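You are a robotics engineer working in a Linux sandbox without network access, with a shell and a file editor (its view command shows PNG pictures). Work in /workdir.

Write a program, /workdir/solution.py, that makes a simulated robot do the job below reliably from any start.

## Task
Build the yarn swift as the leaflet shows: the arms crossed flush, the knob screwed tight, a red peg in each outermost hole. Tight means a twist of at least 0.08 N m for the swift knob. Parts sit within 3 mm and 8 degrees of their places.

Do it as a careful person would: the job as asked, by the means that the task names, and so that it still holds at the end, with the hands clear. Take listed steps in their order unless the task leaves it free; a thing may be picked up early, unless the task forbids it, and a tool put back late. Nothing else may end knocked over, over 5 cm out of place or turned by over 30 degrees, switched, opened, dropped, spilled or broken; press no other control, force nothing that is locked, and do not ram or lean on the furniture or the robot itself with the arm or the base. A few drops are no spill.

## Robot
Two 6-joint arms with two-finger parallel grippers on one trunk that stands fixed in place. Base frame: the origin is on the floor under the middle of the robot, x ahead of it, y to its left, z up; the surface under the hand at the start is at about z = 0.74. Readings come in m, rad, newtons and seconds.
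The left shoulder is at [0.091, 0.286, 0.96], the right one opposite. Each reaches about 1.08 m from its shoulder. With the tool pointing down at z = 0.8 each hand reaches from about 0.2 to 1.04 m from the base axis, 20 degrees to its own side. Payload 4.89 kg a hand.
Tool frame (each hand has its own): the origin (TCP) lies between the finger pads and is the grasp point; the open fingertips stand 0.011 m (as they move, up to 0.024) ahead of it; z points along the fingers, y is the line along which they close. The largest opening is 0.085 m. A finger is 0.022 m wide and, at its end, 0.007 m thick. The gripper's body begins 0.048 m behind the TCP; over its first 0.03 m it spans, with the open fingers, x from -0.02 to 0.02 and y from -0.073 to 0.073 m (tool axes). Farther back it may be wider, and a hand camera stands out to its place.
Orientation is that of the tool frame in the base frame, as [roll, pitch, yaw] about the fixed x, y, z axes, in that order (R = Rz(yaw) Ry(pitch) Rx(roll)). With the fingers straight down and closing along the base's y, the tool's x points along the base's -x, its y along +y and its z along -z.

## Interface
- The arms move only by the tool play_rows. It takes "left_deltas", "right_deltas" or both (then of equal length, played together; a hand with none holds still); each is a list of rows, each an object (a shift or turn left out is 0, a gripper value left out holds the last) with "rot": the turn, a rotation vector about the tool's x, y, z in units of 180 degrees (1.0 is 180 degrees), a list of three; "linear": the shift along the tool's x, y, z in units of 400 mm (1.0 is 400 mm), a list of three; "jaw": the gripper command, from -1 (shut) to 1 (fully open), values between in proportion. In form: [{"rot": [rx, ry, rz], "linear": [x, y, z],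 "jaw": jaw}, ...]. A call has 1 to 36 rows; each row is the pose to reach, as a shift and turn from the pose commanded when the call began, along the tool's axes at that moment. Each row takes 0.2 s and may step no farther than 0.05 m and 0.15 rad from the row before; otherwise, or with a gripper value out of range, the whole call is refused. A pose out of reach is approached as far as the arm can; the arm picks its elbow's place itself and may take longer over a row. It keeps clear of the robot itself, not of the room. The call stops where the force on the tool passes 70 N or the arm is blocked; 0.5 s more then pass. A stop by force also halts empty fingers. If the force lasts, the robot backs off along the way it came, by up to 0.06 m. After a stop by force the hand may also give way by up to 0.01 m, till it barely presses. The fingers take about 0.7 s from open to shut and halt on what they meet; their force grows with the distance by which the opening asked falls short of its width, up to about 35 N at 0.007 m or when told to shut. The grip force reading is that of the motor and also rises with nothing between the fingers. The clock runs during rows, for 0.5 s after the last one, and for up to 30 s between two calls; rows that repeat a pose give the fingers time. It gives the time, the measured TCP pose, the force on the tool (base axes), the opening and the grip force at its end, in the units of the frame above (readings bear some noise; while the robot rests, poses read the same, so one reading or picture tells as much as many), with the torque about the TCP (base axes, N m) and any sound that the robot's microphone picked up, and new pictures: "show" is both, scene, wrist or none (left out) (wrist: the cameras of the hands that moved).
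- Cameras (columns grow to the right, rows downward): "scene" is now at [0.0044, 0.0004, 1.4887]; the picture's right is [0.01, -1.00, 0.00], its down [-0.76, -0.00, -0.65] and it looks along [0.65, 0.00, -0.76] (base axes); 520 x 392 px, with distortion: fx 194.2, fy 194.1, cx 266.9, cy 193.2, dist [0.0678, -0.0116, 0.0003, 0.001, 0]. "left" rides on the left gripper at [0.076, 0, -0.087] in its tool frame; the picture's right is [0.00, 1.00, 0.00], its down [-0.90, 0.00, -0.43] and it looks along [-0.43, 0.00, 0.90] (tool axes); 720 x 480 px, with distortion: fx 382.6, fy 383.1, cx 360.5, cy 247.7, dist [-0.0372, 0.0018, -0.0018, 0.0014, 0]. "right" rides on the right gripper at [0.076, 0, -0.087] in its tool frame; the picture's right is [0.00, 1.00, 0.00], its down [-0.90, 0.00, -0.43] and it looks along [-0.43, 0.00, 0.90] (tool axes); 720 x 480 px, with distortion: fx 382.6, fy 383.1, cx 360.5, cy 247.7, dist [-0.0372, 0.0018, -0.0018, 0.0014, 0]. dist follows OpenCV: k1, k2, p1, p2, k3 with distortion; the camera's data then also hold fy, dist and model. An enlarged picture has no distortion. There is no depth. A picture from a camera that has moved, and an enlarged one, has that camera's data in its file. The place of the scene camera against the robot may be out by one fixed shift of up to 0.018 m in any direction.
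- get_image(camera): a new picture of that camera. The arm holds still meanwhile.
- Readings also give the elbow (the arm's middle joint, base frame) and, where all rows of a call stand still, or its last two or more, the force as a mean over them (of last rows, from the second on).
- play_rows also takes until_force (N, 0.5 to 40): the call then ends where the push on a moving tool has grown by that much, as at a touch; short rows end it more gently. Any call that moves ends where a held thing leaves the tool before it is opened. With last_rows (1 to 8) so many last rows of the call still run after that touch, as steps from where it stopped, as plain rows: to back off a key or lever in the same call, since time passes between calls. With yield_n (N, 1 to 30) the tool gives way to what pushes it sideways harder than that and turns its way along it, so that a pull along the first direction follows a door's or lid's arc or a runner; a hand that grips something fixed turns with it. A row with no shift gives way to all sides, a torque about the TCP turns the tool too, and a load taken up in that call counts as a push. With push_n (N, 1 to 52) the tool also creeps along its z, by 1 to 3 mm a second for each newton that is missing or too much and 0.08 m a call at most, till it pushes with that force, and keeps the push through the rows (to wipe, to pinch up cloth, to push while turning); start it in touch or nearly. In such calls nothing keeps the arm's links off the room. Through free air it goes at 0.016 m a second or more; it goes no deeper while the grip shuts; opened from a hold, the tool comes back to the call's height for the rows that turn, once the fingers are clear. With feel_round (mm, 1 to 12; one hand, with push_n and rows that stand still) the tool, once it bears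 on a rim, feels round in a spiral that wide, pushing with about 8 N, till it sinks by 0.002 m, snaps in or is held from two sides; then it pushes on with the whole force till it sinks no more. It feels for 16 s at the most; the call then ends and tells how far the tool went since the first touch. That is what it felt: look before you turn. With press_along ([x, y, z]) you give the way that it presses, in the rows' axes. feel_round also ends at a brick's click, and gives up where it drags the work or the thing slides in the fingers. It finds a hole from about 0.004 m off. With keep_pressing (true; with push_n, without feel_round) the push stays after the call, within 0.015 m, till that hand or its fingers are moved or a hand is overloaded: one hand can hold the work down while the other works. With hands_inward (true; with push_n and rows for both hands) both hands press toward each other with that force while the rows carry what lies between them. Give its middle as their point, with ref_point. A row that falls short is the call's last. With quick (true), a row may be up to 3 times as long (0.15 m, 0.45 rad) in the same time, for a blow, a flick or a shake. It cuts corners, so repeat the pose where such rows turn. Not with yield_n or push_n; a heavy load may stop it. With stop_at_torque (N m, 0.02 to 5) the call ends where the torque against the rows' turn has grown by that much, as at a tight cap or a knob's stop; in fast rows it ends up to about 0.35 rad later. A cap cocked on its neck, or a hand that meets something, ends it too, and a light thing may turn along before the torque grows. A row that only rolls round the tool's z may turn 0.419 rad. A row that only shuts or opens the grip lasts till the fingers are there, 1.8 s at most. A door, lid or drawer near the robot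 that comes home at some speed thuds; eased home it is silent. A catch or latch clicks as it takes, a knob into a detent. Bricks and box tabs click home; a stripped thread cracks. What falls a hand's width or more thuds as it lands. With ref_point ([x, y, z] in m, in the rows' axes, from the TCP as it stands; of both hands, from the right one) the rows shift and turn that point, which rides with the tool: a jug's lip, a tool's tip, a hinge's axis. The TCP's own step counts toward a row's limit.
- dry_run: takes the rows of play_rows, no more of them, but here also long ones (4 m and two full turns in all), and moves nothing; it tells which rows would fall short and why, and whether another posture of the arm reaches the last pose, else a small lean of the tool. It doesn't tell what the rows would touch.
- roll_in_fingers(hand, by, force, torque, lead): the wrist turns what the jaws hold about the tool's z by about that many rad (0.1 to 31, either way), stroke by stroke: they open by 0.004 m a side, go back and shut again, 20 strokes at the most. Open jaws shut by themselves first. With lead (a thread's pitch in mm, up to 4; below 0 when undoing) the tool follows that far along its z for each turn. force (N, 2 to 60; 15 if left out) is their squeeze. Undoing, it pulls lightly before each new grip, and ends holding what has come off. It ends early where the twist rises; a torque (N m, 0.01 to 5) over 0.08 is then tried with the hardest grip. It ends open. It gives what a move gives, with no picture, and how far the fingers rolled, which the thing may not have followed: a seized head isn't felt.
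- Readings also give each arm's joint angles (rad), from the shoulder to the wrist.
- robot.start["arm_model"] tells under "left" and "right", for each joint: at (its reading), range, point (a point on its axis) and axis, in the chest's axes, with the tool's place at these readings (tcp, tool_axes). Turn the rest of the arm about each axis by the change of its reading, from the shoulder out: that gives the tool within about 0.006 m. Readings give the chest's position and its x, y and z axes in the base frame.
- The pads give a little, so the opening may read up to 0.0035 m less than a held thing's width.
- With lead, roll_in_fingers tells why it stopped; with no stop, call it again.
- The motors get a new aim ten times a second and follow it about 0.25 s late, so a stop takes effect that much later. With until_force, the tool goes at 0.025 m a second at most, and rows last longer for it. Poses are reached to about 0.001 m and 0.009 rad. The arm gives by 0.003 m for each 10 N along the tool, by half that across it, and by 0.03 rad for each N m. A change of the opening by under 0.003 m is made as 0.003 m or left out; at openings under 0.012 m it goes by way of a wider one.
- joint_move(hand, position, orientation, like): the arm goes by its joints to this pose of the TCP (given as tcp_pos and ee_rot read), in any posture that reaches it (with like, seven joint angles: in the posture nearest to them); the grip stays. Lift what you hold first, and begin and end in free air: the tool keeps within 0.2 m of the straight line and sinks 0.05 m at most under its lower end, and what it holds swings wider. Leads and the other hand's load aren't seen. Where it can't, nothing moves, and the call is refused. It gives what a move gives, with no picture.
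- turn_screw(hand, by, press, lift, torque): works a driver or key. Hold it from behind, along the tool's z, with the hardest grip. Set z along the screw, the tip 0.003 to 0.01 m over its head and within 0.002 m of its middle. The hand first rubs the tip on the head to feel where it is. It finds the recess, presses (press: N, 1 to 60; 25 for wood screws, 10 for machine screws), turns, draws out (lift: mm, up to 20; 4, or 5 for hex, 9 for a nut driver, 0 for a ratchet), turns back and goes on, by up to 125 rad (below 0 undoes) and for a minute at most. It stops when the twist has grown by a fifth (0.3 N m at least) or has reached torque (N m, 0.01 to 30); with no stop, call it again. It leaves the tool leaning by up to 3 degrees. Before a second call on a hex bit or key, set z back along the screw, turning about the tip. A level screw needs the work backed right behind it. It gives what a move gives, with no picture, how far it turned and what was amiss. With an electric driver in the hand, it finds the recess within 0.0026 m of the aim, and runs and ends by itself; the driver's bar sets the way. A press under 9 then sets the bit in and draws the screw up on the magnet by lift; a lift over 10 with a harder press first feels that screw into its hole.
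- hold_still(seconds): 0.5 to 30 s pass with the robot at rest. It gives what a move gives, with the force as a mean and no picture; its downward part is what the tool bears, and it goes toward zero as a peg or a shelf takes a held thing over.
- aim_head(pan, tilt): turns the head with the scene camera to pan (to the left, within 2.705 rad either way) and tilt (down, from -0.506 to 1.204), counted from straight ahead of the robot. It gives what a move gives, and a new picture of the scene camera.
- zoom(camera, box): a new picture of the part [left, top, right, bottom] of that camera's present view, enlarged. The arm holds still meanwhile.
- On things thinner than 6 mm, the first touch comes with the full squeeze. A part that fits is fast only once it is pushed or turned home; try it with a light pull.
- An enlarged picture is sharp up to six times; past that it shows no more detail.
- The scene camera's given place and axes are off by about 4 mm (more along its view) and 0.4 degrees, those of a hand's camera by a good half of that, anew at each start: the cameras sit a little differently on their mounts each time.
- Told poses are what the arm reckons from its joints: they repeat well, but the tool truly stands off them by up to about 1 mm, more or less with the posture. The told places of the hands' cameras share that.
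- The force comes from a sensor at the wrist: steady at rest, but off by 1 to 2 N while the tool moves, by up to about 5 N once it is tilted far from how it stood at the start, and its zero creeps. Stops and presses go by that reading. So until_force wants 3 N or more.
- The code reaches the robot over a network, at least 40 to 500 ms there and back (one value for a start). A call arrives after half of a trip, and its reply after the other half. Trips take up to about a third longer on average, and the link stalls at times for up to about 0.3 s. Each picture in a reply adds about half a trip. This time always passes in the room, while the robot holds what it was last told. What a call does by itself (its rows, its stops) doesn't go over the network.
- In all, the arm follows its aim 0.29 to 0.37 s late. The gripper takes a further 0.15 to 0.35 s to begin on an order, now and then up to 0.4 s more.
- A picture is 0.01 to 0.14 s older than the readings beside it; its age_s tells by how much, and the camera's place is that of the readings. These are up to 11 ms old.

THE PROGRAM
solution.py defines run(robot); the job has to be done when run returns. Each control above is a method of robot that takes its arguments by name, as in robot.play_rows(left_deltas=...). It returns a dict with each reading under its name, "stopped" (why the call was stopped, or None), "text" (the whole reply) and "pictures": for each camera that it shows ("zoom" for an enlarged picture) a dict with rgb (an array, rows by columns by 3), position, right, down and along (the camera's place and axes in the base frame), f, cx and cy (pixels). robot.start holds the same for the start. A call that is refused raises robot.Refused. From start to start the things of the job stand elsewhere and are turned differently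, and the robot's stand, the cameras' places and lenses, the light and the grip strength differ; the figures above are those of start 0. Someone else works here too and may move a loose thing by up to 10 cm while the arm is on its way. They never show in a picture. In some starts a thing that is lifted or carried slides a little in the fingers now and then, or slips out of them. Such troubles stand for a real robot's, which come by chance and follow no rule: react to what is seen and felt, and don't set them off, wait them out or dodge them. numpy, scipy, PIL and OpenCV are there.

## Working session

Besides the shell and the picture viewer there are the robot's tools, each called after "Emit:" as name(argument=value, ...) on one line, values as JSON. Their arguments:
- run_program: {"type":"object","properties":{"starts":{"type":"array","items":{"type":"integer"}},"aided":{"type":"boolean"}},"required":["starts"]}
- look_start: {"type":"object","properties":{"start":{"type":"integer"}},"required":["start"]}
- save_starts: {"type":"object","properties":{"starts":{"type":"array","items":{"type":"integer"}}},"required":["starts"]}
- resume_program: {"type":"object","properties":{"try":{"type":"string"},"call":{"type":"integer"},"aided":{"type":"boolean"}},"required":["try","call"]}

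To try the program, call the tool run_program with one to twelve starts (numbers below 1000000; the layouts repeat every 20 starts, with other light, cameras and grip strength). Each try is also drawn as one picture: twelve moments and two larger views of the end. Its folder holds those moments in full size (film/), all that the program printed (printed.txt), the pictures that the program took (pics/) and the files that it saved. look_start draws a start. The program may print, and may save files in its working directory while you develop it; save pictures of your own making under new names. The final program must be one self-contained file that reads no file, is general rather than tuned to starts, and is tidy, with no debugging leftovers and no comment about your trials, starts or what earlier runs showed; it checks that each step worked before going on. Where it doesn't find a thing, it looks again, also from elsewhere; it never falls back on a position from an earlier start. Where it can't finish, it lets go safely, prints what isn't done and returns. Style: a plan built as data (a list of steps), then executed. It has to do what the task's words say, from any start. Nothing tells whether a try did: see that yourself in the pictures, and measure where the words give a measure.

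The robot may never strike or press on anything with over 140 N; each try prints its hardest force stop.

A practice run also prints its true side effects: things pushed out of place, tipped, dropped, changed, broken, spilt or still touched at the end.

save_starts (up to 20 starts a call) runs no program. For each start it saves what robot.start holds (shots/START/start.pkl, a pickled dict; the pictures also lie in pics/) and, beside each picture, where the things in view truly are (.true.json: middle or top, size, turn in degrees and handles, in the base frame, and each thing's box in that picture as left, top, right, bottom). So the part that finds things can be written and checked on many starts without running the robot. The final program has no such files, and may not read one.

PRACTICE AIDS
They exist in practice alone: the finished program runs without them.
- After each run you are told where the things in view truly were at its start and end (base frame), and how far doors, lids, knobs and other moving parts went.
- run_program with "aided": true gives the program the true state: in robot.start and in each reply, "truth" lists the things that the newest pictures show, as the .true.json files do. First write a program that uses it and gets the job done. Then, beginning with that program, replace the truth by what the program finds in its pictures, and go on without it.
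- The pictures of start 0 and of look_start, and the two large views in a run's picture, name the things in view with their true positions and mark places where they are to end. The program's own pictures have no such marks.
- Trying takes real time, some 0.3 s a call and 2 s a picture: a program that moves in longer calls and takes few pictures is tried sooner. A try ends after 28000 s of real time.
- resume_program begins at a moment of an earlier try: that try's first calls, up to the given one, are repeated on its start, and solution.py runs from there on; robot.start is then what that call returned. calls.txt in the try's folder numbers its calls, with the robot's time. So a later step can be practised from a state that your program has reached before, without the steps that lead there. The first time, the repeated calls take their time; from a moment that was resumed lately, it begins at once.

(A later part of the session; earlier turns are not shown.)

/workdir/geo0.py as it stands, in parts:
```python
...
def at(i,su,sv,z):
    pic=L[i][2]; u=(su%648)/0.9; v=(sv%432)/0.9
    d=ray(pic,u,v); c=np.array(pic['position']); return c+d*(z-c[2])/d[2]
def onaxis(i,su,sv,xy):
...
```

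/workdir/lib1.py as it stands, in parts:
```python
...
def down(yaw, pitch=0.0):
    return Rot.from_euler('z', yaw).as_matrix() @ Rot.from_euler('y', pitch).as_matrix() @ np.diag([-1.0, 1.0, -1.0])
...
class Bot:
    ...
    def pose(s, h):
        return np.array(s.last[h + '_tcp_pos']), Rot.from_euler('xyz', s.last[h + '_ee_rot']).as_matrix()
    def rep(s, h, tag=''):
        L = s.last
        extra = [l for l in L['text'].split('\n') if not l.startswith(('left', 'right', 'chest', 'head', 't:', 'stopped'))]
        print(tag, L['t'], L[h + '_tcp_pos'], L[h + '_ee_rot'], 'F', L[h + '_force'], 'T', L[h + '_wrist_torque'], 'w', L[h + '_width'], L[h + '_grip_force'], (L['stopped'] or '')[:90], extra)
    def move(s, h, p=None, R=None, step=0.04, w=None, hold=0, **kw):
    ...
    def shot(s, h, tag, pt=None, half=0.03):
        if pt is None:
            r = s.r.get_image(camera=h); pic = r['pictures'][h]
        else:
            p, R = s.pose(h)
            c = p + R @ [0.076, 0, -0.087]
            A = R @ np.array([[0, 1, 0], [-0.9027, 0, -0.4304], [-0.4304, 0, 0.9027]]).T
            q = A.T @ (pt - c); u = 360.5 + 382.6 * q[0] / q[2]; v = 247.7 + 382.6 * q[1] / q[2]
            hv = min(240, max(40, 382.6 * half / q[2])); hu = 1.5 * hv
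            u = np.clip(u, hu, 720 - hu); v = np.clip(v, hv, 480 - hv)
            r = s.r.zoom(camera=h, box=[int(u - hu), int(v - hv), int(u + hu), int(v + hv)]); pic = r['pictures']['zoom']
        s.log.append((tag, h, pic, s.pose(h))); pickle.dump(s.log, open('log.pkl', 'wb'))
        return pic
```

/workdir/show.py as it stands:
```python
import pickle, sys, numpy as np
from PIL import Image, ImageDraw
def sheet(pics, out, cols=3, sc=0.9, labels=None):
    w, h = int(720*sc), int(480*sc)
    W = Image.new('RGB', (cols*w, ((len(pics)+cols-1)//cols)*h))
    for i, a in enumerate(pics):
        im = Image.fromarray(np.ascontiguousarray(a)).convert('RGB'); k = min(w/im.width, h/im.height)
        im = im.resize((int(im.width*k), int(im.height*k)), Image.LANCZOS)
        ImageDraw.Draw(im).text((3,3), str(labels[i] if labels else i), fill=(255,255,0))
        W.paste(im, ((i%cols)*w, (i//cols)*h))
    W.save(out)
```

Emit:
resume_program(try="runs/008_start1", call=87, aided=true)

```text
start 1: the program ran to its end; ended at 319 s after 21 calls; force stops 0; side effects: sw peg0 is still touched; picture: runs/009_start1/film.png
truly, at the start (base frame, m): swift foot middle [0.645, 0.051, 0.797], turned -121.0 degrees; white glide washer middle [0.608, -0.11, 0.755], turned -89.0 degrees; swift arm middle [0.462, 0.326, 0.748], turned -98.0 degrees; swift arm middle [0.473, -0.261, 0.748], turned -97.0 degrees; red swift peg middle [0.608, 0.384, 0.799], turned -80.0 degrees; red swift peg middle [0.617, 0.335, 0.799], turned -80.0 degrees; red swift peg middle [0.626, 0.286, 0.799], turned -80.0 degrees; red swift peg middle [0.635, 0.236, 0.799], turned -80.0 degrees; brass collar middle [0.328, -0.138, 0.746], turned -145.0 degrees; swift knob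 middle [0.596, -0.323, 0.757], turned 72.0 degrees; washer rest middle [0.608, -0.11, 0.746], turned -89.0 degrees; peg block middle [0.621, 0.31, 0.752], turned -80.0 degrees; swift leaflet middle [0.863, 0.012, 0.873], turned -90.0 degrees
truly, at the end (base frame, m): swift foot middle [0.646, 0.048, 0.797], turned -133.0 degrees; swift arm middle [0.646, 0.048, 0.822], turned -54.0 degrees; swift arm middle [0.646, 0.048, 0.822], turned -143.0 degrees; red swift peg middle [0.546, 0.186, 0.904], turned -144.0 degrees; red swift peg middle [0.617, 0.335, 0.799], turned -80.0 degrees; red swift peg middle [0.626, 0.286, 0.799], turned -80.0 degrees; red swift peg middle [0.635, 0.236, 0.799], turned -80.0 degrees; brass collar middle [0.646, 0.049, 0.836], turned -152.0 degrees; swift knob middle [0.646, 0.048, 0.86], turned 68.0 degrees; peg block middle [0.621, 0.31, 0.752], turned -80.0 degrees; washer rest middle [0.608, -0.11, 0.746], turned -89.0 degrees; swift leaflet middle [0.863, 0.012, 0.873], turned -90.0 degrees
resync 308.0 [0.6089, 0.3836, 0.8268] [-3.126, 0.007, -2.969] F [-0.5, 1.4, 15.6] T [-0.89, -0.13, -0.06] w 0.0409 2.4  []
resync 309.6 [0.608, 0.3835, 0.8223] [-3.141, 0.003, -2.969] F [-0.6, 0.9, 6.5] T [-0.18, -0.03, -0.01] w 0.0157 40.2  []
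shut 309.6 [0.608, 0.3835, 0.8223] [-3.141, 0.003, -2.969] F [-0.6, 0.9, 6.5] T [-0.18, -0.03, -0.01] w 0.0157 40.2  []
pull 310.5 [0.608, 0.3835, 0.8223] [-3.141, 0.003, -2.969] F [-0.8, 1.2, 6.3] T [-0.23, -0.08, -0.01] w 0.0157 40.0  []
resync 311.5 [0.6081, 0.3835, 0.8229] [-3.142, 0.0, -2.969] F [-0.3, 1.3, -0.2] T [-0.17, -0.02, 0.0] w 0.0157 39.9  []
pull 311.5 [0.6081, 0.3835, 0.8229] [-3.142, 0.0, -2.969] F [-0.3, 1.3, -0.2] T [-0.17, -0.02, 0.0] w 0.0157 39.9  []
pull 312.4 [0.6081, 0.3835, 0.8309] [-3.142, 0.002, -2.969] F [-0.6, 1.4, -0.6] T [-0.17, -0.08, -0.02] w 0.0157 40.4  []
pull 313.4 [0.6077, 0.3833, 0.8508] [-3.142, 0.0, -2.969] F [-0.5, 0.9, -0.6] T [-0.12, -0.07, -0.01] w 0.0157 39.3  []
[0.546  0.186  0.9273]
```

```bash
cd /workdir; tail -1 runs/009_start1/calls.txt; python3 -c "
from show import *
import glob
L=pickle.load(open('runs/009_start1/log.pkl','rb'))
ix=[0,2,3,4,5]
sheet([L[i][2]['rgb'] for i in ix]+[np.array(Image.open(sorted(glob.glob('runs/009_start1/pics/*zoom.png'))[-1]))],'pics/a.png',cols=3,sc=0.9)
"
```

```text
108 319.1 s zoom
```

View /workdir/pics/a.png

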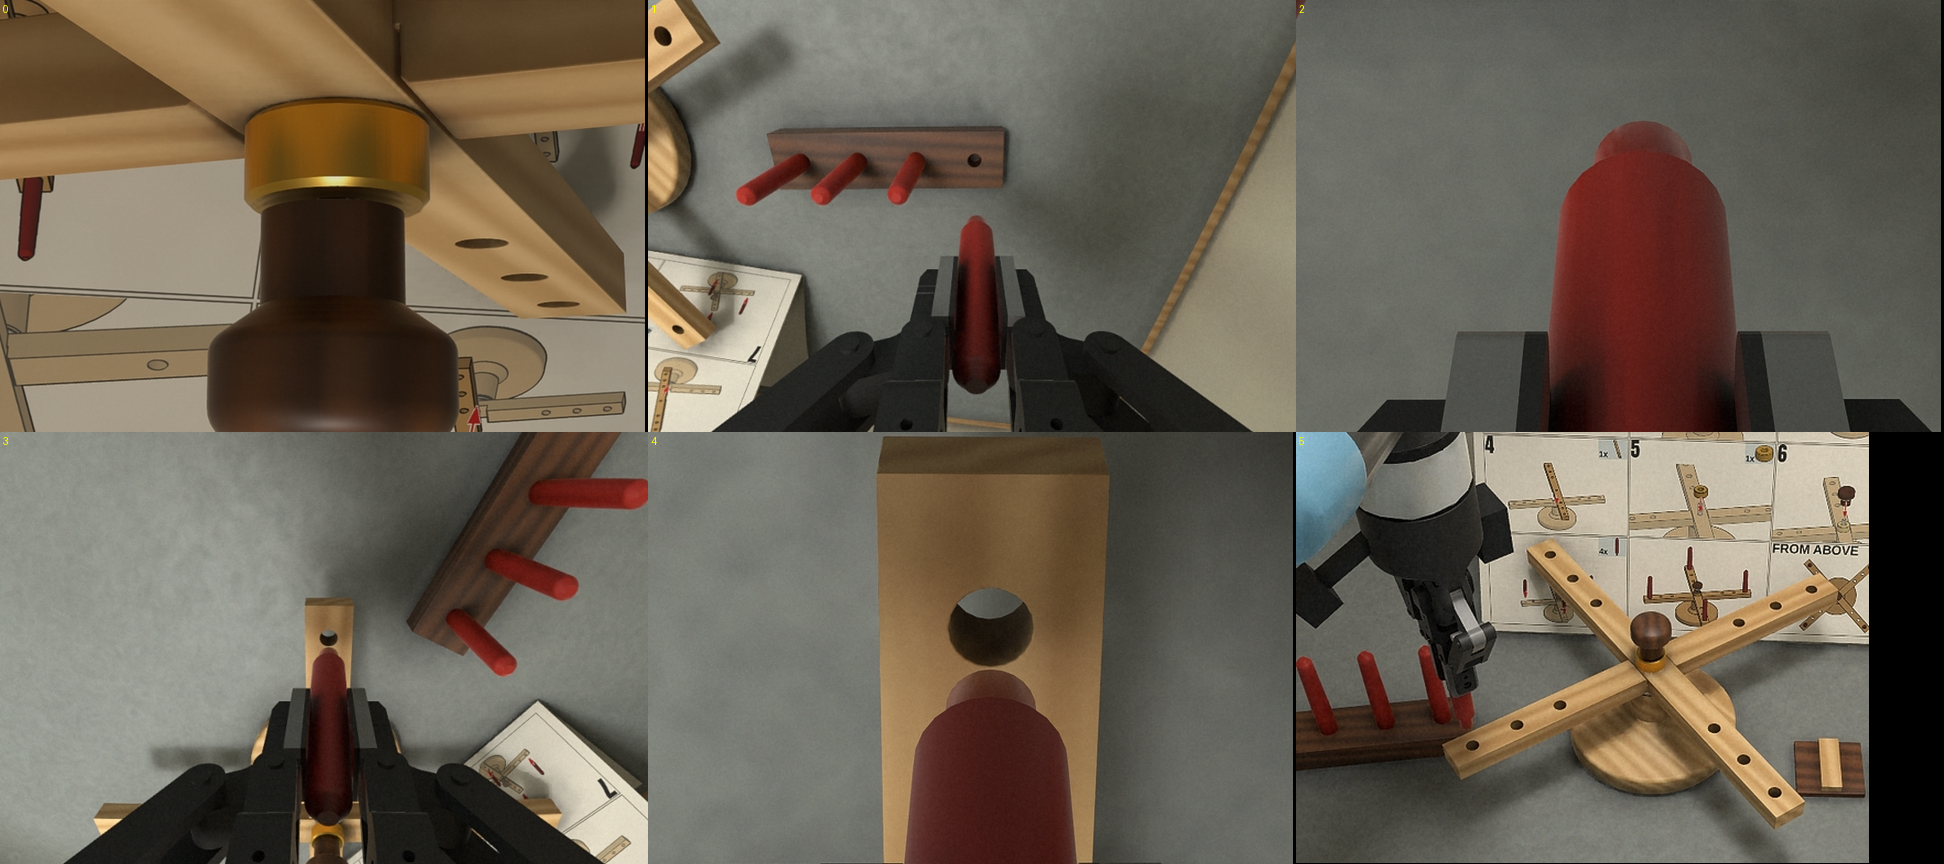

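```bash
cd /workdir; cat lib1.py > solution.py; cat >> solution.py <<'EOF'
def run(robot):
    b = Bot(robot)
    h = 'left'
    b.z(h, 0.908); b.rep(h); b.shot(h, 'z', np.array([0.546, 0.186, 0.83]), 0.025)
    for z in np.arange(0.905, 0.884, -0.002):
        b.z(h, z, hold=2); b.rep(h, f'{z:.3f}')
        if b.last['left_force'][2] > 5: break
    b.shot(h, 'z', np.array([0.546, 0.186, 0.83]), 0.025)
    b.shot(h, 'z', b.pose(h)[0], 0.05)
    robot.zoom(camera='scene', box=[200, 120, 300, 200])
    b.move(h, w=0.035); b.z(h, 1.0)
    b.shot(h, 'z', np.array([0.546, 0.186, 0.86]), 0.05)
    robot.zoom(camera='scene', box=[200, 120, 300, 200])
EOF
```

```text
(no output)
```

Emit:
resume_program(try="runs/009_start1", call=108, aided=true)

```text
start 1: the program ran to its end; ended at 339 s after 20 calls; force stops 0; side effects: none; picture: runs/010_start1/film.png
truly, at the start (base frame, m): swift foot middle [0.645, 0.051, 0.797], turned -121.0 degrees; white glide washer middle [0.608, -0.11, 0.755], turned -89.0 degrees; swift arm middle [0.462, 0.326, 0.748], turned -98.0 degrees; swift arm middle [0.473, -0.261, 0.748], turned -97.0 degrees; red swift peg middle [0.608, 0.384, 0.799], turned -80.0 degrees; red swift peg middle [0.617, 0.335, 0.799], turned -80.0 degrees; red swift peg middle [0.626, 0.286, 0.799], turned -80.0 degrees; red swift peg middle [0.635, 0.236, 0.799], turned -80.0 degrees; brass collar middle [0.328, -0.138, 0.746], turned -145.0 degrees; swift knob middle [0.596, -0.323, 0.757], turned 72.0 degrees; washer rest middle [0.608, -0.11, 0.746], turned -89.0 degrees; peg block middle [0.621, 0.31, 0.752], turned -80.0 degrees; swift leaflet middle [0.863, 0.012, 0.873], turned -90.0 degrees
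truly, at the end (base frame, m): swift foot middle [0.646, 0.048, 0.797], turned -133.0 degrees; swift arm middle [0.646, 0.048, 0.822], turned -54.0 degrees; swift arm middle [0.646, 0.048, 0.822], turned -143.0 degrees; red swift peg middle [0.546, 0.186, 0.864], turned -144.0 degrees; red swift peg middle [0.617, 0.335, 0.799], turned -80.0 degrees; red swift peg middle [0.626, 0.286, 0.799], turned -80.0 degrees; red swift peg middle [0.635, 0.236, 0.799], turned -80.0 degrees; brass collar middle [0.646, 0.049, 0.836], turned -152.0 degrees; swift knob middle [0.646, 0.048, 0.86], turned 68.0 degrees; peg block middle [0.621, 0.31, 0.752], turned -80.0 degrees; washer rest middle [0.608, -0.11, 0.746], turned -89.0 degrees; swift leaflet middle [0.863, 0.012, 0.873], turned -90.0 degrees
 320.1 [0.5461, 0.1861, 0.9078] [-3.141, 0.0, 2.201] F [-0.2, 1.4, -1.0] T [-0.16, -0.03, -0.02] w 0.0157 39.3  []
0.905 321.6 [0.5461, 0.186, 0.9044] [-3.141, 0.002, 2.201] F [-0.7, 1.1, -0.6] T [-0.11, -0.07, 0.01] w 0.0157 39.7  []
0.903 322.9 [0.546, 0.1859, 0.9025] [-3.141, 0.002, 2.201] F [-1.1, 1.0, -0.8] T [-0.11, -0.14, 0.01] w 0.0157 39.8  []
0.901 324.3 [0.546, 0.186, 0.9006] [-3.141, 0.002, 2.201] F [-0.1, 1.0, -0.1] T [-0.14, -0.01, 0.02] w 0.0157 39.7  []
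0.899 325.6 [0.546, 0.1859, 0.8987] [-3.141, 0.002, 2.201] F [-1.0, 1.6, 0.7] T [-0.23, -0.16, 0.01] w 0.0157 39.9  []
0.897 327.0 [0.5459, 0.1859, 0.8967] [-3.141, 0.002, 2.201] F [-0.4, 1.4, 0.6] T [-0.23, -0.07, 0.02] w 0.0157 40.1  []
0.895 328.4 [0.5461, 0.1858, 0.8945] [-3.141, 0.002, 2.201] F [-0.5, 1.2, 0.2] T [-0.21, -0.09, 0.03] w 0.0157 39.4  []
0.893 329.7 [0.5461, 0.1857, 0.8925] [-3.141, 0.002, 2.201] F [-0.4, 1.2, 0.4] T [-0.15, -0.05, 0.02] w 0.0157 40.0  []
0.891 331.1 [0.546, 0.1857, 0.8905] [-3.141, 0.002, 2.201] F [-0.6, 1.1, -0.7] T [-0.15, -0.08, 0.01] w 0.0157 39.4  []
0.889 332.4 [0.5462, 0.1858, 0.8888] [-3.141, 0.002, 2.201] F [-0.4, 1.5, -0.7] T [-0.2, -0.06, 0.02] w 0.0157 39.8  []
0.887 333.8 [0.546, 0.1858, 0.8869] [-3.141, 0.0, 2.201] F [-0.3, 1.2, 0.0] T [-0.12, -0.03, 0.01] w 0.0157 40.0  []
0.885 335.1 [0.546, 0.1858, 0.8848] [-3.141, 0.002, 2.201] F [-0.2, 1.2, 0.2] T [-0.15, 0.0, 0.02] w 0.0157 39.7  []
```

```bash
cd /workdir; tail -1 runs/010_start1/calls.txt; python3 -c "
from show import *
import glob
sheet([np.array(Image.open(f)) for f in sorted(glob.glob('runs/010_start1/pics/*zoom.png'))[-6:]],'pics/a.png',cols=3,sc=0.8)
"
```

```text
128 338.5 s zoom
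```

View /workdir/pics/a.png

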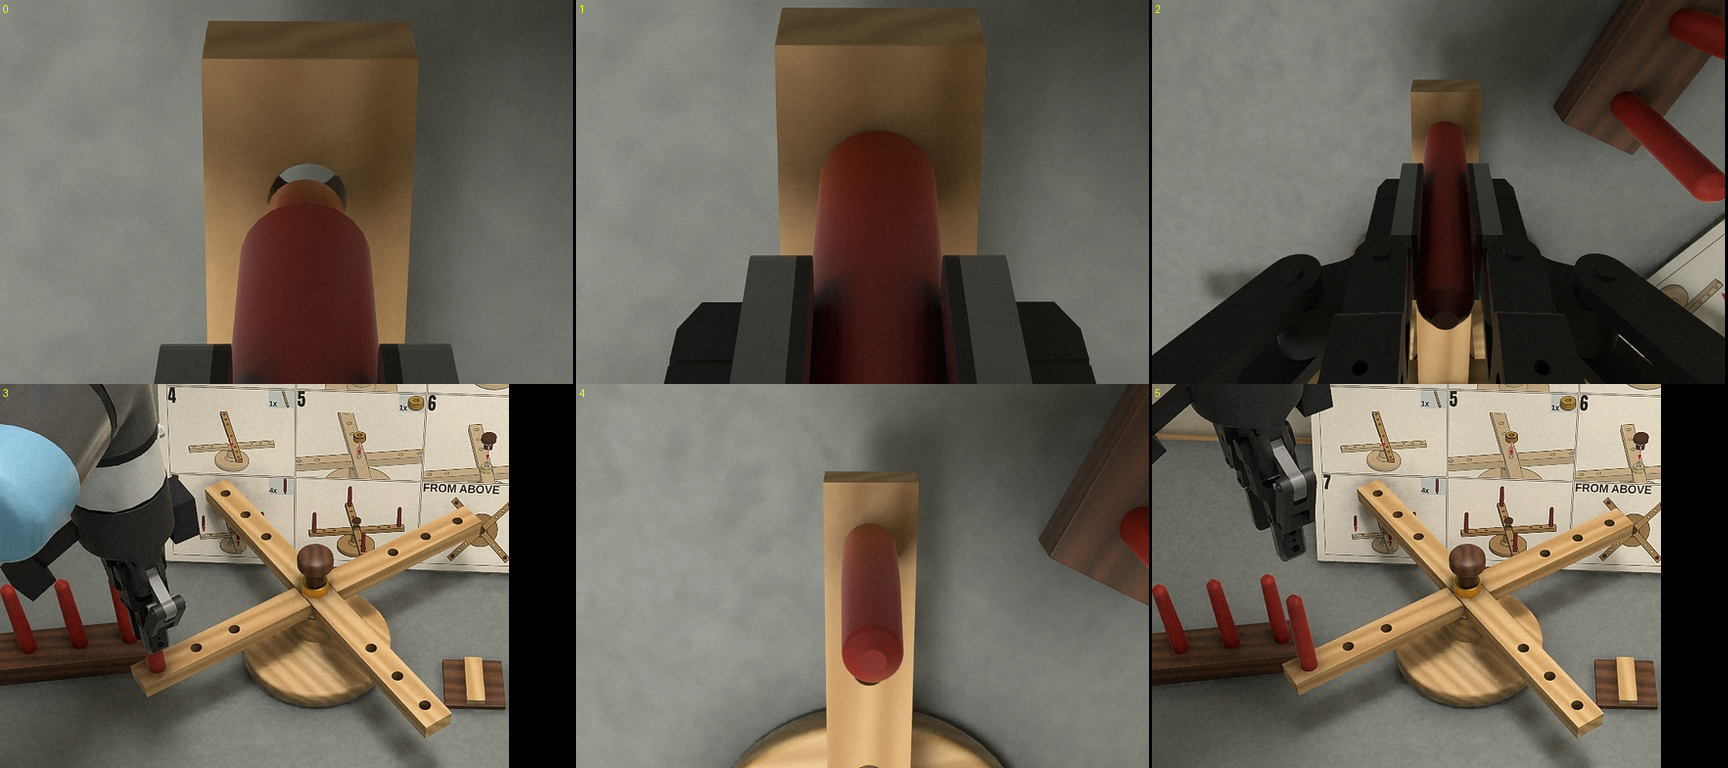

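```bash
cd /workdir
cat > o0.py <<'EOF'
import pickle, numpy as np, cv2
from show import *
def project(pic,P):
    A=np.array([pic['right'],pic['down'],pic['along']]); q=(P-pic['position'])@A.T
    x=q[...,0]/q[...,2]; y=q[...,1]/q[...,2]
    if 'dist' in pic:
        k1,k2,p1,p2,k3=pic['dist']; r2=x*x+y*y; k=1+k1*r2+k2*r2**2
        x,y=x*k+2*p1*x*y+p2*(r2+2*x*x), y*k+p1*(r2+2*y*y)+2*p2*x*y
    return (pic['f']*x+pic['cx']).astype('f4'),(pic.get('fy',pic['f'])*y+pic['cy']).astype('f4')
W=np.zeros((5*280,4*450,3),'u1')
for i in range(20):
    s=pickle.load(open(f'shots/{i}/start.pkl','rb')); pic=s['pictures']['scene']
    X,Y=np.meshgrid(1.25-np.arange(280)*0.004,0.9-np.arange(450)*0.004,indexing='ij')
    o=cv2.remap(pic['rgb'],*project(pic,np.dstack([X,Y,0*X+0.74])),cv2.INTER_LINEAR)
    for y in (-0.6,0,0.6): o[::4,int((0.9-y)/0.004)]=(255,255,0)
    for x in (0.3,0.6,0.9): o[int((1.25-x)/0.004),::4]=(255,255,0)
    cv2.putText(o,str(i),(5,20),0,0.7,(255,255,0),2)
    W[i//4*280:i//4*280+280,i%4*450:i%4*450+450]=o
Image.fromarray(W).save('pics/a.png')
EOF
python3 o0.py
```

```text
(no output)
```

View /workdir/pics/a.png

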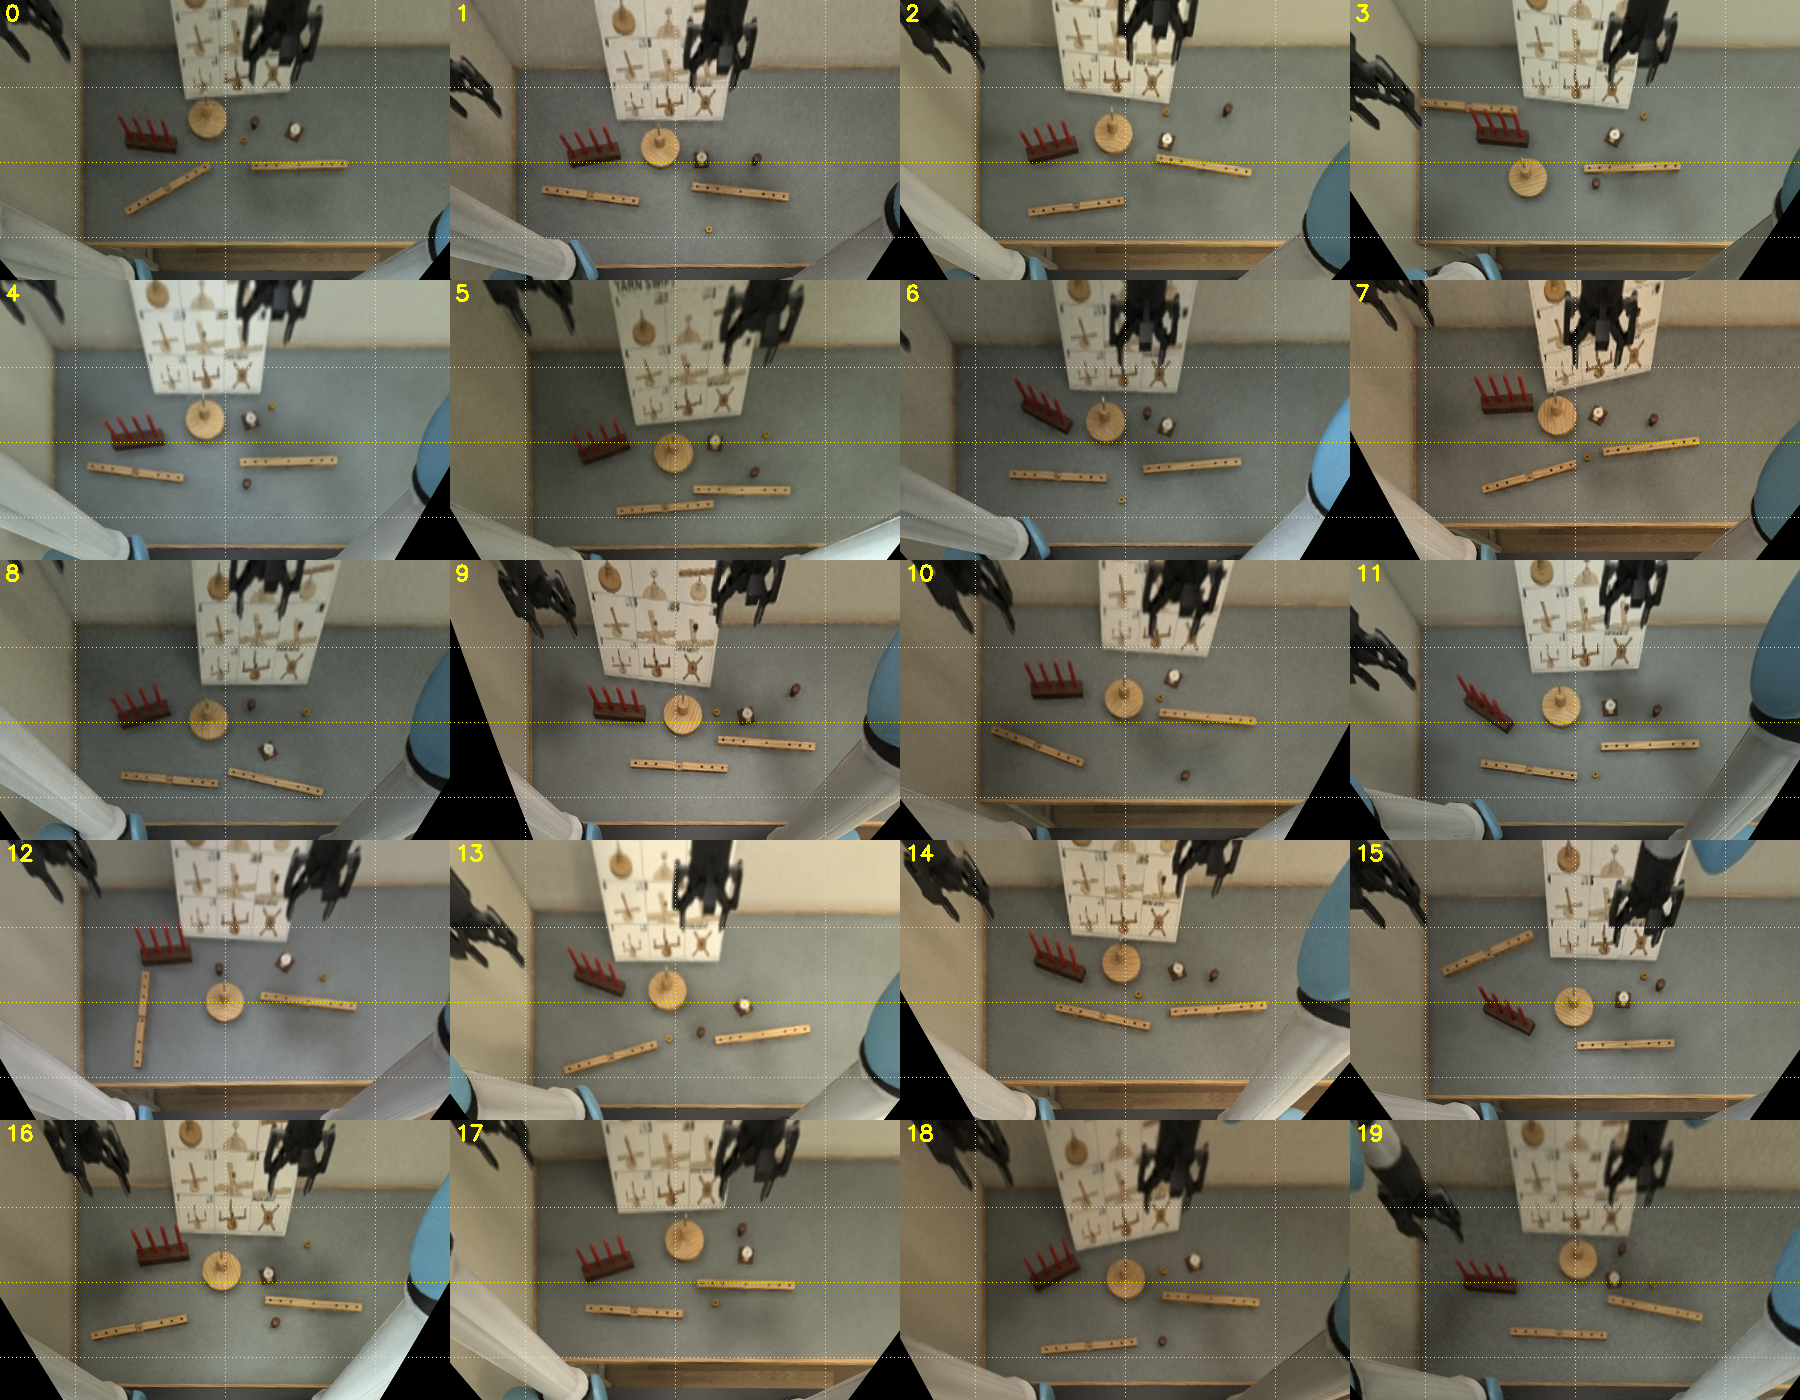

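```bash
cd /workdir
cat lib1.py > solution.py; cat >> solution.py <<'EOF'
def proj(pic, P):
    A = np.array([pic['right'], pic['down'], pic['along']]); q = (P - pic['position']) @ A.T
    x = q[..., 0] / q[..., 2]; y = q[..., 1] / q[..., 2]
    k1, k2, p1, p2, k3 = pic['dist']; r2 = x * x + y * y; k = 1 + k1 * r2 + k2 * r2 ** 2
    return np.stack([pic['f'] * x * k + pic['cx'], pic['fy'] * y * k + pic['cy']], -1)
def run(robot):
    b = Bot(robot); T = {}; out = []
    def upd(r):
        new = {}
        for t in r.get('truth') or []:
            n = t['name'] + (str(int(t['tilt'] > 90)) if t['name'] == 'swift arm' else '')
            new.setdefault(n, []).append(t)
        for n, ts in new.items():
            if n in T and n != 'red swift peg' and np.linalg.norm(np.array(ts[0]['centre']) - T[n][0]['centre']) > 0.003: print('MOVED', n, T[n][0]['centre'], ts[0]['centre'], ts[0]['yaw'] - T[n][0]['yaw'], r['t'] if 't' in r else '')
            if n != 'red swift peg' or len(ts) >= len(T.get(n, [])): T[n] = ts
    def keep(tag, h, r, key):
        upd(r); out.append(dict(tag=tag, hand=h, pic=r['pictures'][key], truth=dict(T), tcp=b.pose(h) if h != 'scene' else None, width=b.last.get(h + '_width')))
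    def shot(h, tag, pt=None, half=0.03):
        if pt is None: return keep(tag, h, robot.get_image(camera=h), h)
        p, R = b.pose(h); c = p + R @ [0.076, 0, -0.087]
        A = R @ np.array([[0, 1, 0], [-0.9027, 0, -0.4304], [-0.4304, 0, 0.9027]]).T
        q = A.T @ (pt - c); u = 360.5 + 382.6 * q[0] / q[2]; v = 247.7 + 382.6 * q[1] / q[2]
        hv = min(240, max(40, 382.6 * half / q[2])); hu = 1.5 * hv
        u = np.clip(u, hu, 720 - hu); v = np.clip(v, hv, 480 - hv)
        keep(tag, h, robot.zoom(camera=h, box=[int(u - hu), int(v - hv), int(u + hu), int(v + hv)]), 'zoom')
    upd(robot.start)
    park = dict(left=[0.36, 0.33, 1.22], right=[0.36, -0.38, 1.22])
    for h in park: b.move(h, park[h], down(0), hold=1)
    sc = robot.start['pictures']['scene']
    for x0, x1 in ((0.18, 0.6), (0.55, 1.1)):
        for y0, y1 in ((-0.68, 0.05), (-0.01, 0.72)):
            uv = proj(sc, np.array([[x, y, 0.74] for x in (x0, x1) for y in (y0, y1)]))
            lo, hi = uv.min(0), uv.max(0); c = (lo + hi) / 2; hw = max((hi - lo)[0], (hi - lo)[1] * 520 / 392) / 2; hh = hw * 392 / 520
            c = np.clip(c, [hw, hh], [520 - hw, 392 - hh])
            keep('tile', 'scene', robot.zoom(camera='scene', box=[int(c[0] - hw), int(c[1] - hh), int(c[0] + hw), int(c[1] + hh)]), 'zoom')
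    C = lambda n: np.array(T[n][0]['centre'])
    xy = lambda p, z: np.array([p[0], min(p[1], 0.37), z])
    for h in ('right', 'left'):
        b.move(h, xy(C('swift foot'), 1.0), down(0), hold=1); shot(h, 'foot_hover')
        F = C('swift foot')
        for d, z, yaw in (((0, 0), 1.0, 0), ((0, 0), 0.92, -1.3), ((0, 0), 0.92, 0), ((0, 0), 0.92, 1.3), ((0.0, 0.05), 0.92, 0), ((0.0, -0.05), 0.92, 0)):
            b.move(h, xy(F + [*d, 0], z), down(yaw), hold=1); shot(h, 'foot_cal', xy(F, 0.76), 0.09)
        b.move(h, xy(F, 0.89), down(0), hold=1); shot(h, 'tip', xy(F, 0.845), 0.02)
        b.z(h, 0.96)
        for n in (('white glide washer', 'brass collar', 'swift knob', 'swift arm1') if h == 'right' else ('swift arm0', 'peg block')):
            yaw = 0
            if 'arm' in n: yaw = (np.radians(T[n][0]['yaw']) + np.pi / 2) % np.pi - np.pi / 2
            b.move(h, xy(C(n) - [0.02, 0, 0], 0.96), down(0), hold=1); shot(h, n + '_hover')
            if n == 'peg block': continue
            b.move(h, xy(C(n), 0.96), down(yaw)); b.z(h, 0.89 if 'arm' in n else 0.84, hold=1); shot(h, n + '_full')
            shot(h, n + '_zoom', C(n), 0.05 if 'washer' in n or 'arm' in n else 0.03); b.z(h, 0.96)
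        b.move(h, park[h], down(0))
    pickle.dump(out, open('data.pkl', 'wb'))
EOF
```

```text
(no output)
```

Emit:
run_program(starts=[20,23,25,27], aided=true)

```text
start 20: the program ran to its end; ended at 125 s after 79 calls; force stops 0; side effects: none; picture: runs/011_start20/film.png
truly, at the start (base frame, m): swift foot middle [0.772, 0.074, 0.797], turned 93.0 degrees; white glide washer middle [0.732, -0.272, 0.755], turned -114.0 degrees; swift arm middle [0.5, 0.234, 0.748], turned 119.0 degrees; swift arm middle [0.592, -0.288, 0.748], turned -89.0 degrees; red swift peg middle [0.691, 0.373, 0.799], turned -96.0 degrees; red swift peg middle [0.686, 0.324, 0.799], turned -96.0 degrees; red swift peg middle [0.68, 0.274, 0.799], turned -96.0 degrees; red swift peg middle [0.675, 0.224, 0.799], turned -96.0 degrees; brass collar middle [0.698, -0.07, 0.746], turned 178.0 degrees; swift knob middle [0.754, -0.111, 0.757], turned 125.0 degrees; washer rest middle [0.732, -0.272, 0.746], turned -114.0 degrees; peg block middle [0.683, 0.299, 0.752], turned -96.0 degrees
truly, at the end (base frame, m): swift foot middle [0.772, 0.074, 0.797], turned 93.0 degrees; white glide washer middle [0.732, -0.272, 0.755], turned -114.0 degrees; swift arm middle [0.5, 0.234, 0.748], turned 119.0 degrees; swift arm middle [0.592, -0.288, 0.748], turned -89.0 degrees; red swift peg middle [0.691, 0.373, 0.799], turned -96.0 degrees; red swift peg middle [0.686, 0.324, 0.799], turned -96.0 degrees; red swift peg middle [0.68, 0.274, 0.799], turned -96.0 degrees; red swift peg middle [0.675, 0.224, 0.799], turned -96.0 degrees; brass collar middle [0.698, -0.07, 0.746], turned 178.0 degrees; swift knob middle [0.754, -0.111, 0.757], turned 125.0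 degrees

start 23: the program ran to its end; ended at 111 s after 79 calls; force stops 0; side effects: none; picture: runs/011_start23/film.png
truly, at the start (base frame, m): swift foot middle [0.535, 0.19, 0.797], turned -69.0 degrees; white glide washer middle [0.709, -0.151, 0.755], turned -118.0 degrees; swift arm middle [0.817, 0.425, 0.748], turned -95.0 degrees; swift arm middle [0.581, -0.221, 0.748], turned -88.0 degrees; red swift peg middle [0.706, 0.366, 0.799], turned -95.0 degrees; red swift peg middle [0.702, 0.316, 0.799], turned -95.0 degrees; red swift peg middle [0.697, 0.266, 0.799], turned -95.0 degrees; red swift peg middle [0.692, 0.217, 0.799], turned -95.0 degrees; brass collar middle [0.792, -0.269, 0.746], turned -151.0 degrees; swift knob middle [0.512, -0.077, 0.757], turned 59.0 degrees; washer rest middle [0.709, -0.151, 0.746], turned -118.0 degrees; peg block middle [0.699, 0.291, 0.752], turned -95.0 degrees; swift leaflet middle [0.941, -0.009, 0.873], turned -97.0 degrees
truly, at the end (base frame, m): swift foot middle [0.535, 0.19, 0.797], turned -69.0 degrees; white glide washer middle [0.709, -0.151, 0.755], turned -118.0 degrees; swift arm middle [0.817, 0.425, 0.748], turned -95.0 degrees; swift arm middle [0.581, -0.221, 0.748], turned -88.0 degrees; red swift peg middle [0.706, 0.366, 0.799], turned -95.0 degrees; red swift peg middle [0.702, 0.316, 0.799], turned -95.0 degrees; red swift peg middle [0.697, 0.266, 0.799], turned -95.0 degrees; red swift peg middle [0.692, 0.217, 0.799], turned -95.0 degrees; brass collar middle [0.792, -0.269, 0.746], turned -151.0 degrees; swift knob middle [0.512, -0.077, 0.757], turned 59.0 degrees

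start 25: the program crashed; ended at 8 s after 6 calls; force stops 0; side effects: none; picture: runs/011_start25/film.png
truly, at the start (base frame, m): 
truly, at the end (base frame, m): 
Traceback (most recent call last):
  File "solution.py", line 85, in run
    b.move(h, xy(C('swift foot'), 1.0), down(0), hold=1); shot(h, 'foot_hover')
                 ~^^^^^^^^^^^^^^
  File "solution.py", line 82, in <lambda>
    C = lambda n: np.array(T[n][0]['centre'])
                           ~^^^
KeyError: 'swift foot'

start 27: the program ran to its end; ended at 91 s after 79 calls; force stops 0; side effects: none; picture: runs/011_start27/film.png
truly, at the start (base frame, m): swift foot middle [0.706, 0.061, 0.797], turned -177.0 degrees; white glide washer middle [0.72, -0.1, 0.755], turned -120.0 degrees; swift arm middle [0.471, 0.173, 0.748], turned -75.0 degrees; swift arm middle [0.588, -0.306, 0.748], turned -83.0 degrees; red swift peg middle [0.755, 0.332, 0.799], turned -87.0 degrees; red swift peg middle [0.757, 0.282, 0.799], turned -87.0 degrees; red swift peg middle [0.76, 0.232, 0.799], turned -87.0 degrees; red swift peg middle [0.762, 0.183, 0.799], turned -87.0 degrees; brass collar middle [0.549, -0.056, 0.746], turned -177.0 degrees; swift knob middle [0.687, -0.314, 0.757], turned -141.0 degrees; washer rest middle [0.72, -0.1, 0.746], turned -120.0 degrees; peg block middle [0.758, 0.257, 0.752], turned -87.0 degrees
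truly, at the end (base frame, m): swift foot middle [0.706, 0.061, 0.797], turned -177.0 degrees; white glide washer middle [0.72, -0.1, 0.755], turned -120.0 degrees; swift arm middle [0.471, 0.173, 0.748], turned -75.0 degrees; swift arm middle [0.588, -0.306, 0.748], turned -83.0 degrees; red swift peg middle [0.755, 0.332, 0.799], turned -87.0 degrees; red swift peg middle [0.757, 0.282, 0.799], turned -87.0 degrees; red swift peg middle [0.76, 0.232, 0.799], turned -87.0 degrees; red swift peg middle [0.762, 0.183, 0.799], turned -87.0 degrees; brass collar middle [0.549, -0.056, 0.746], turned -177.0 degrees; swift knob middle [0.687, -0.314, 0.757], turned -141.0 degrees
```

```bash
cd /workdir; cat runs/011_start2?/printed.txt | cut -c1-200 | head; python3 -c "
from show import *
D=pickle.load(open('runs/011_start20/data.pkl','rb'))
print([(i,d['tag']) for i,d in enumerate(D)])
E=pickle.load(open('runs/011_start27/data.pkl','rb'))
ix=[0,1,2,3,4,6,7,11,12,14,20,35]
sheet([(D if k<4 else E)[i]['pic']['rgb'] for k,i in enumerate(ix)],'pics/a.png',cols=4,sc=0.64,labels=ix)
"
```

```text
Traceback (most recent call last):
  File "solution.py", line 85, in run
    b.move(h, xy(C('swift foot'), 1.0), down(0), hold=1); shot(h, 'foot_hover')
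                 ~^^^^^^^^^^^^^^
  File "solution.py", line 82, in <lambda>
    C = lambda n: np.array(T[n][0]['centre'])
[(0, 'tile'), (1, 'tile'), (2, 'tile'), (3, 'tile'), (4, 'foot_hover'), (5, 'foot_cal'), (6, 'foot_cal'), (7, 'foot_cal'), (8, 'foot_cal'), (9, 'foot_cal'), (10, 'foot_cal'), (11, 'tip'), (12, 'white glide washer_hover'), (13, 'white glide washer_full'), (14, 'white glide washer_zoom'), (15, 'brass collar_hover'), (16, 'brass collar_full'), (17, 'brass collar_zoom'), (18, 'swift knob_hover'), (19, 'swift knob_full'), (20, 'swift knob_zoom'), (21, 'swift arm1_hover'), (22, 'swift arm1_full'), (23, 'swift arm1_zoom'), (24, 'foot_hover'), (25, 'foot_cal'), (26, 'foot_cal'), (27, 'foot_cal'), (28, 'foot_cal'), (29, 'foot_cal'), (30, 'foot_cal'), (31, 'tip'), (32, 'swift arm0_hover'), (33, 'swift arm0_full'), (34, 'swift arm0_zoom'), (35, 'peg block_hover')]
```

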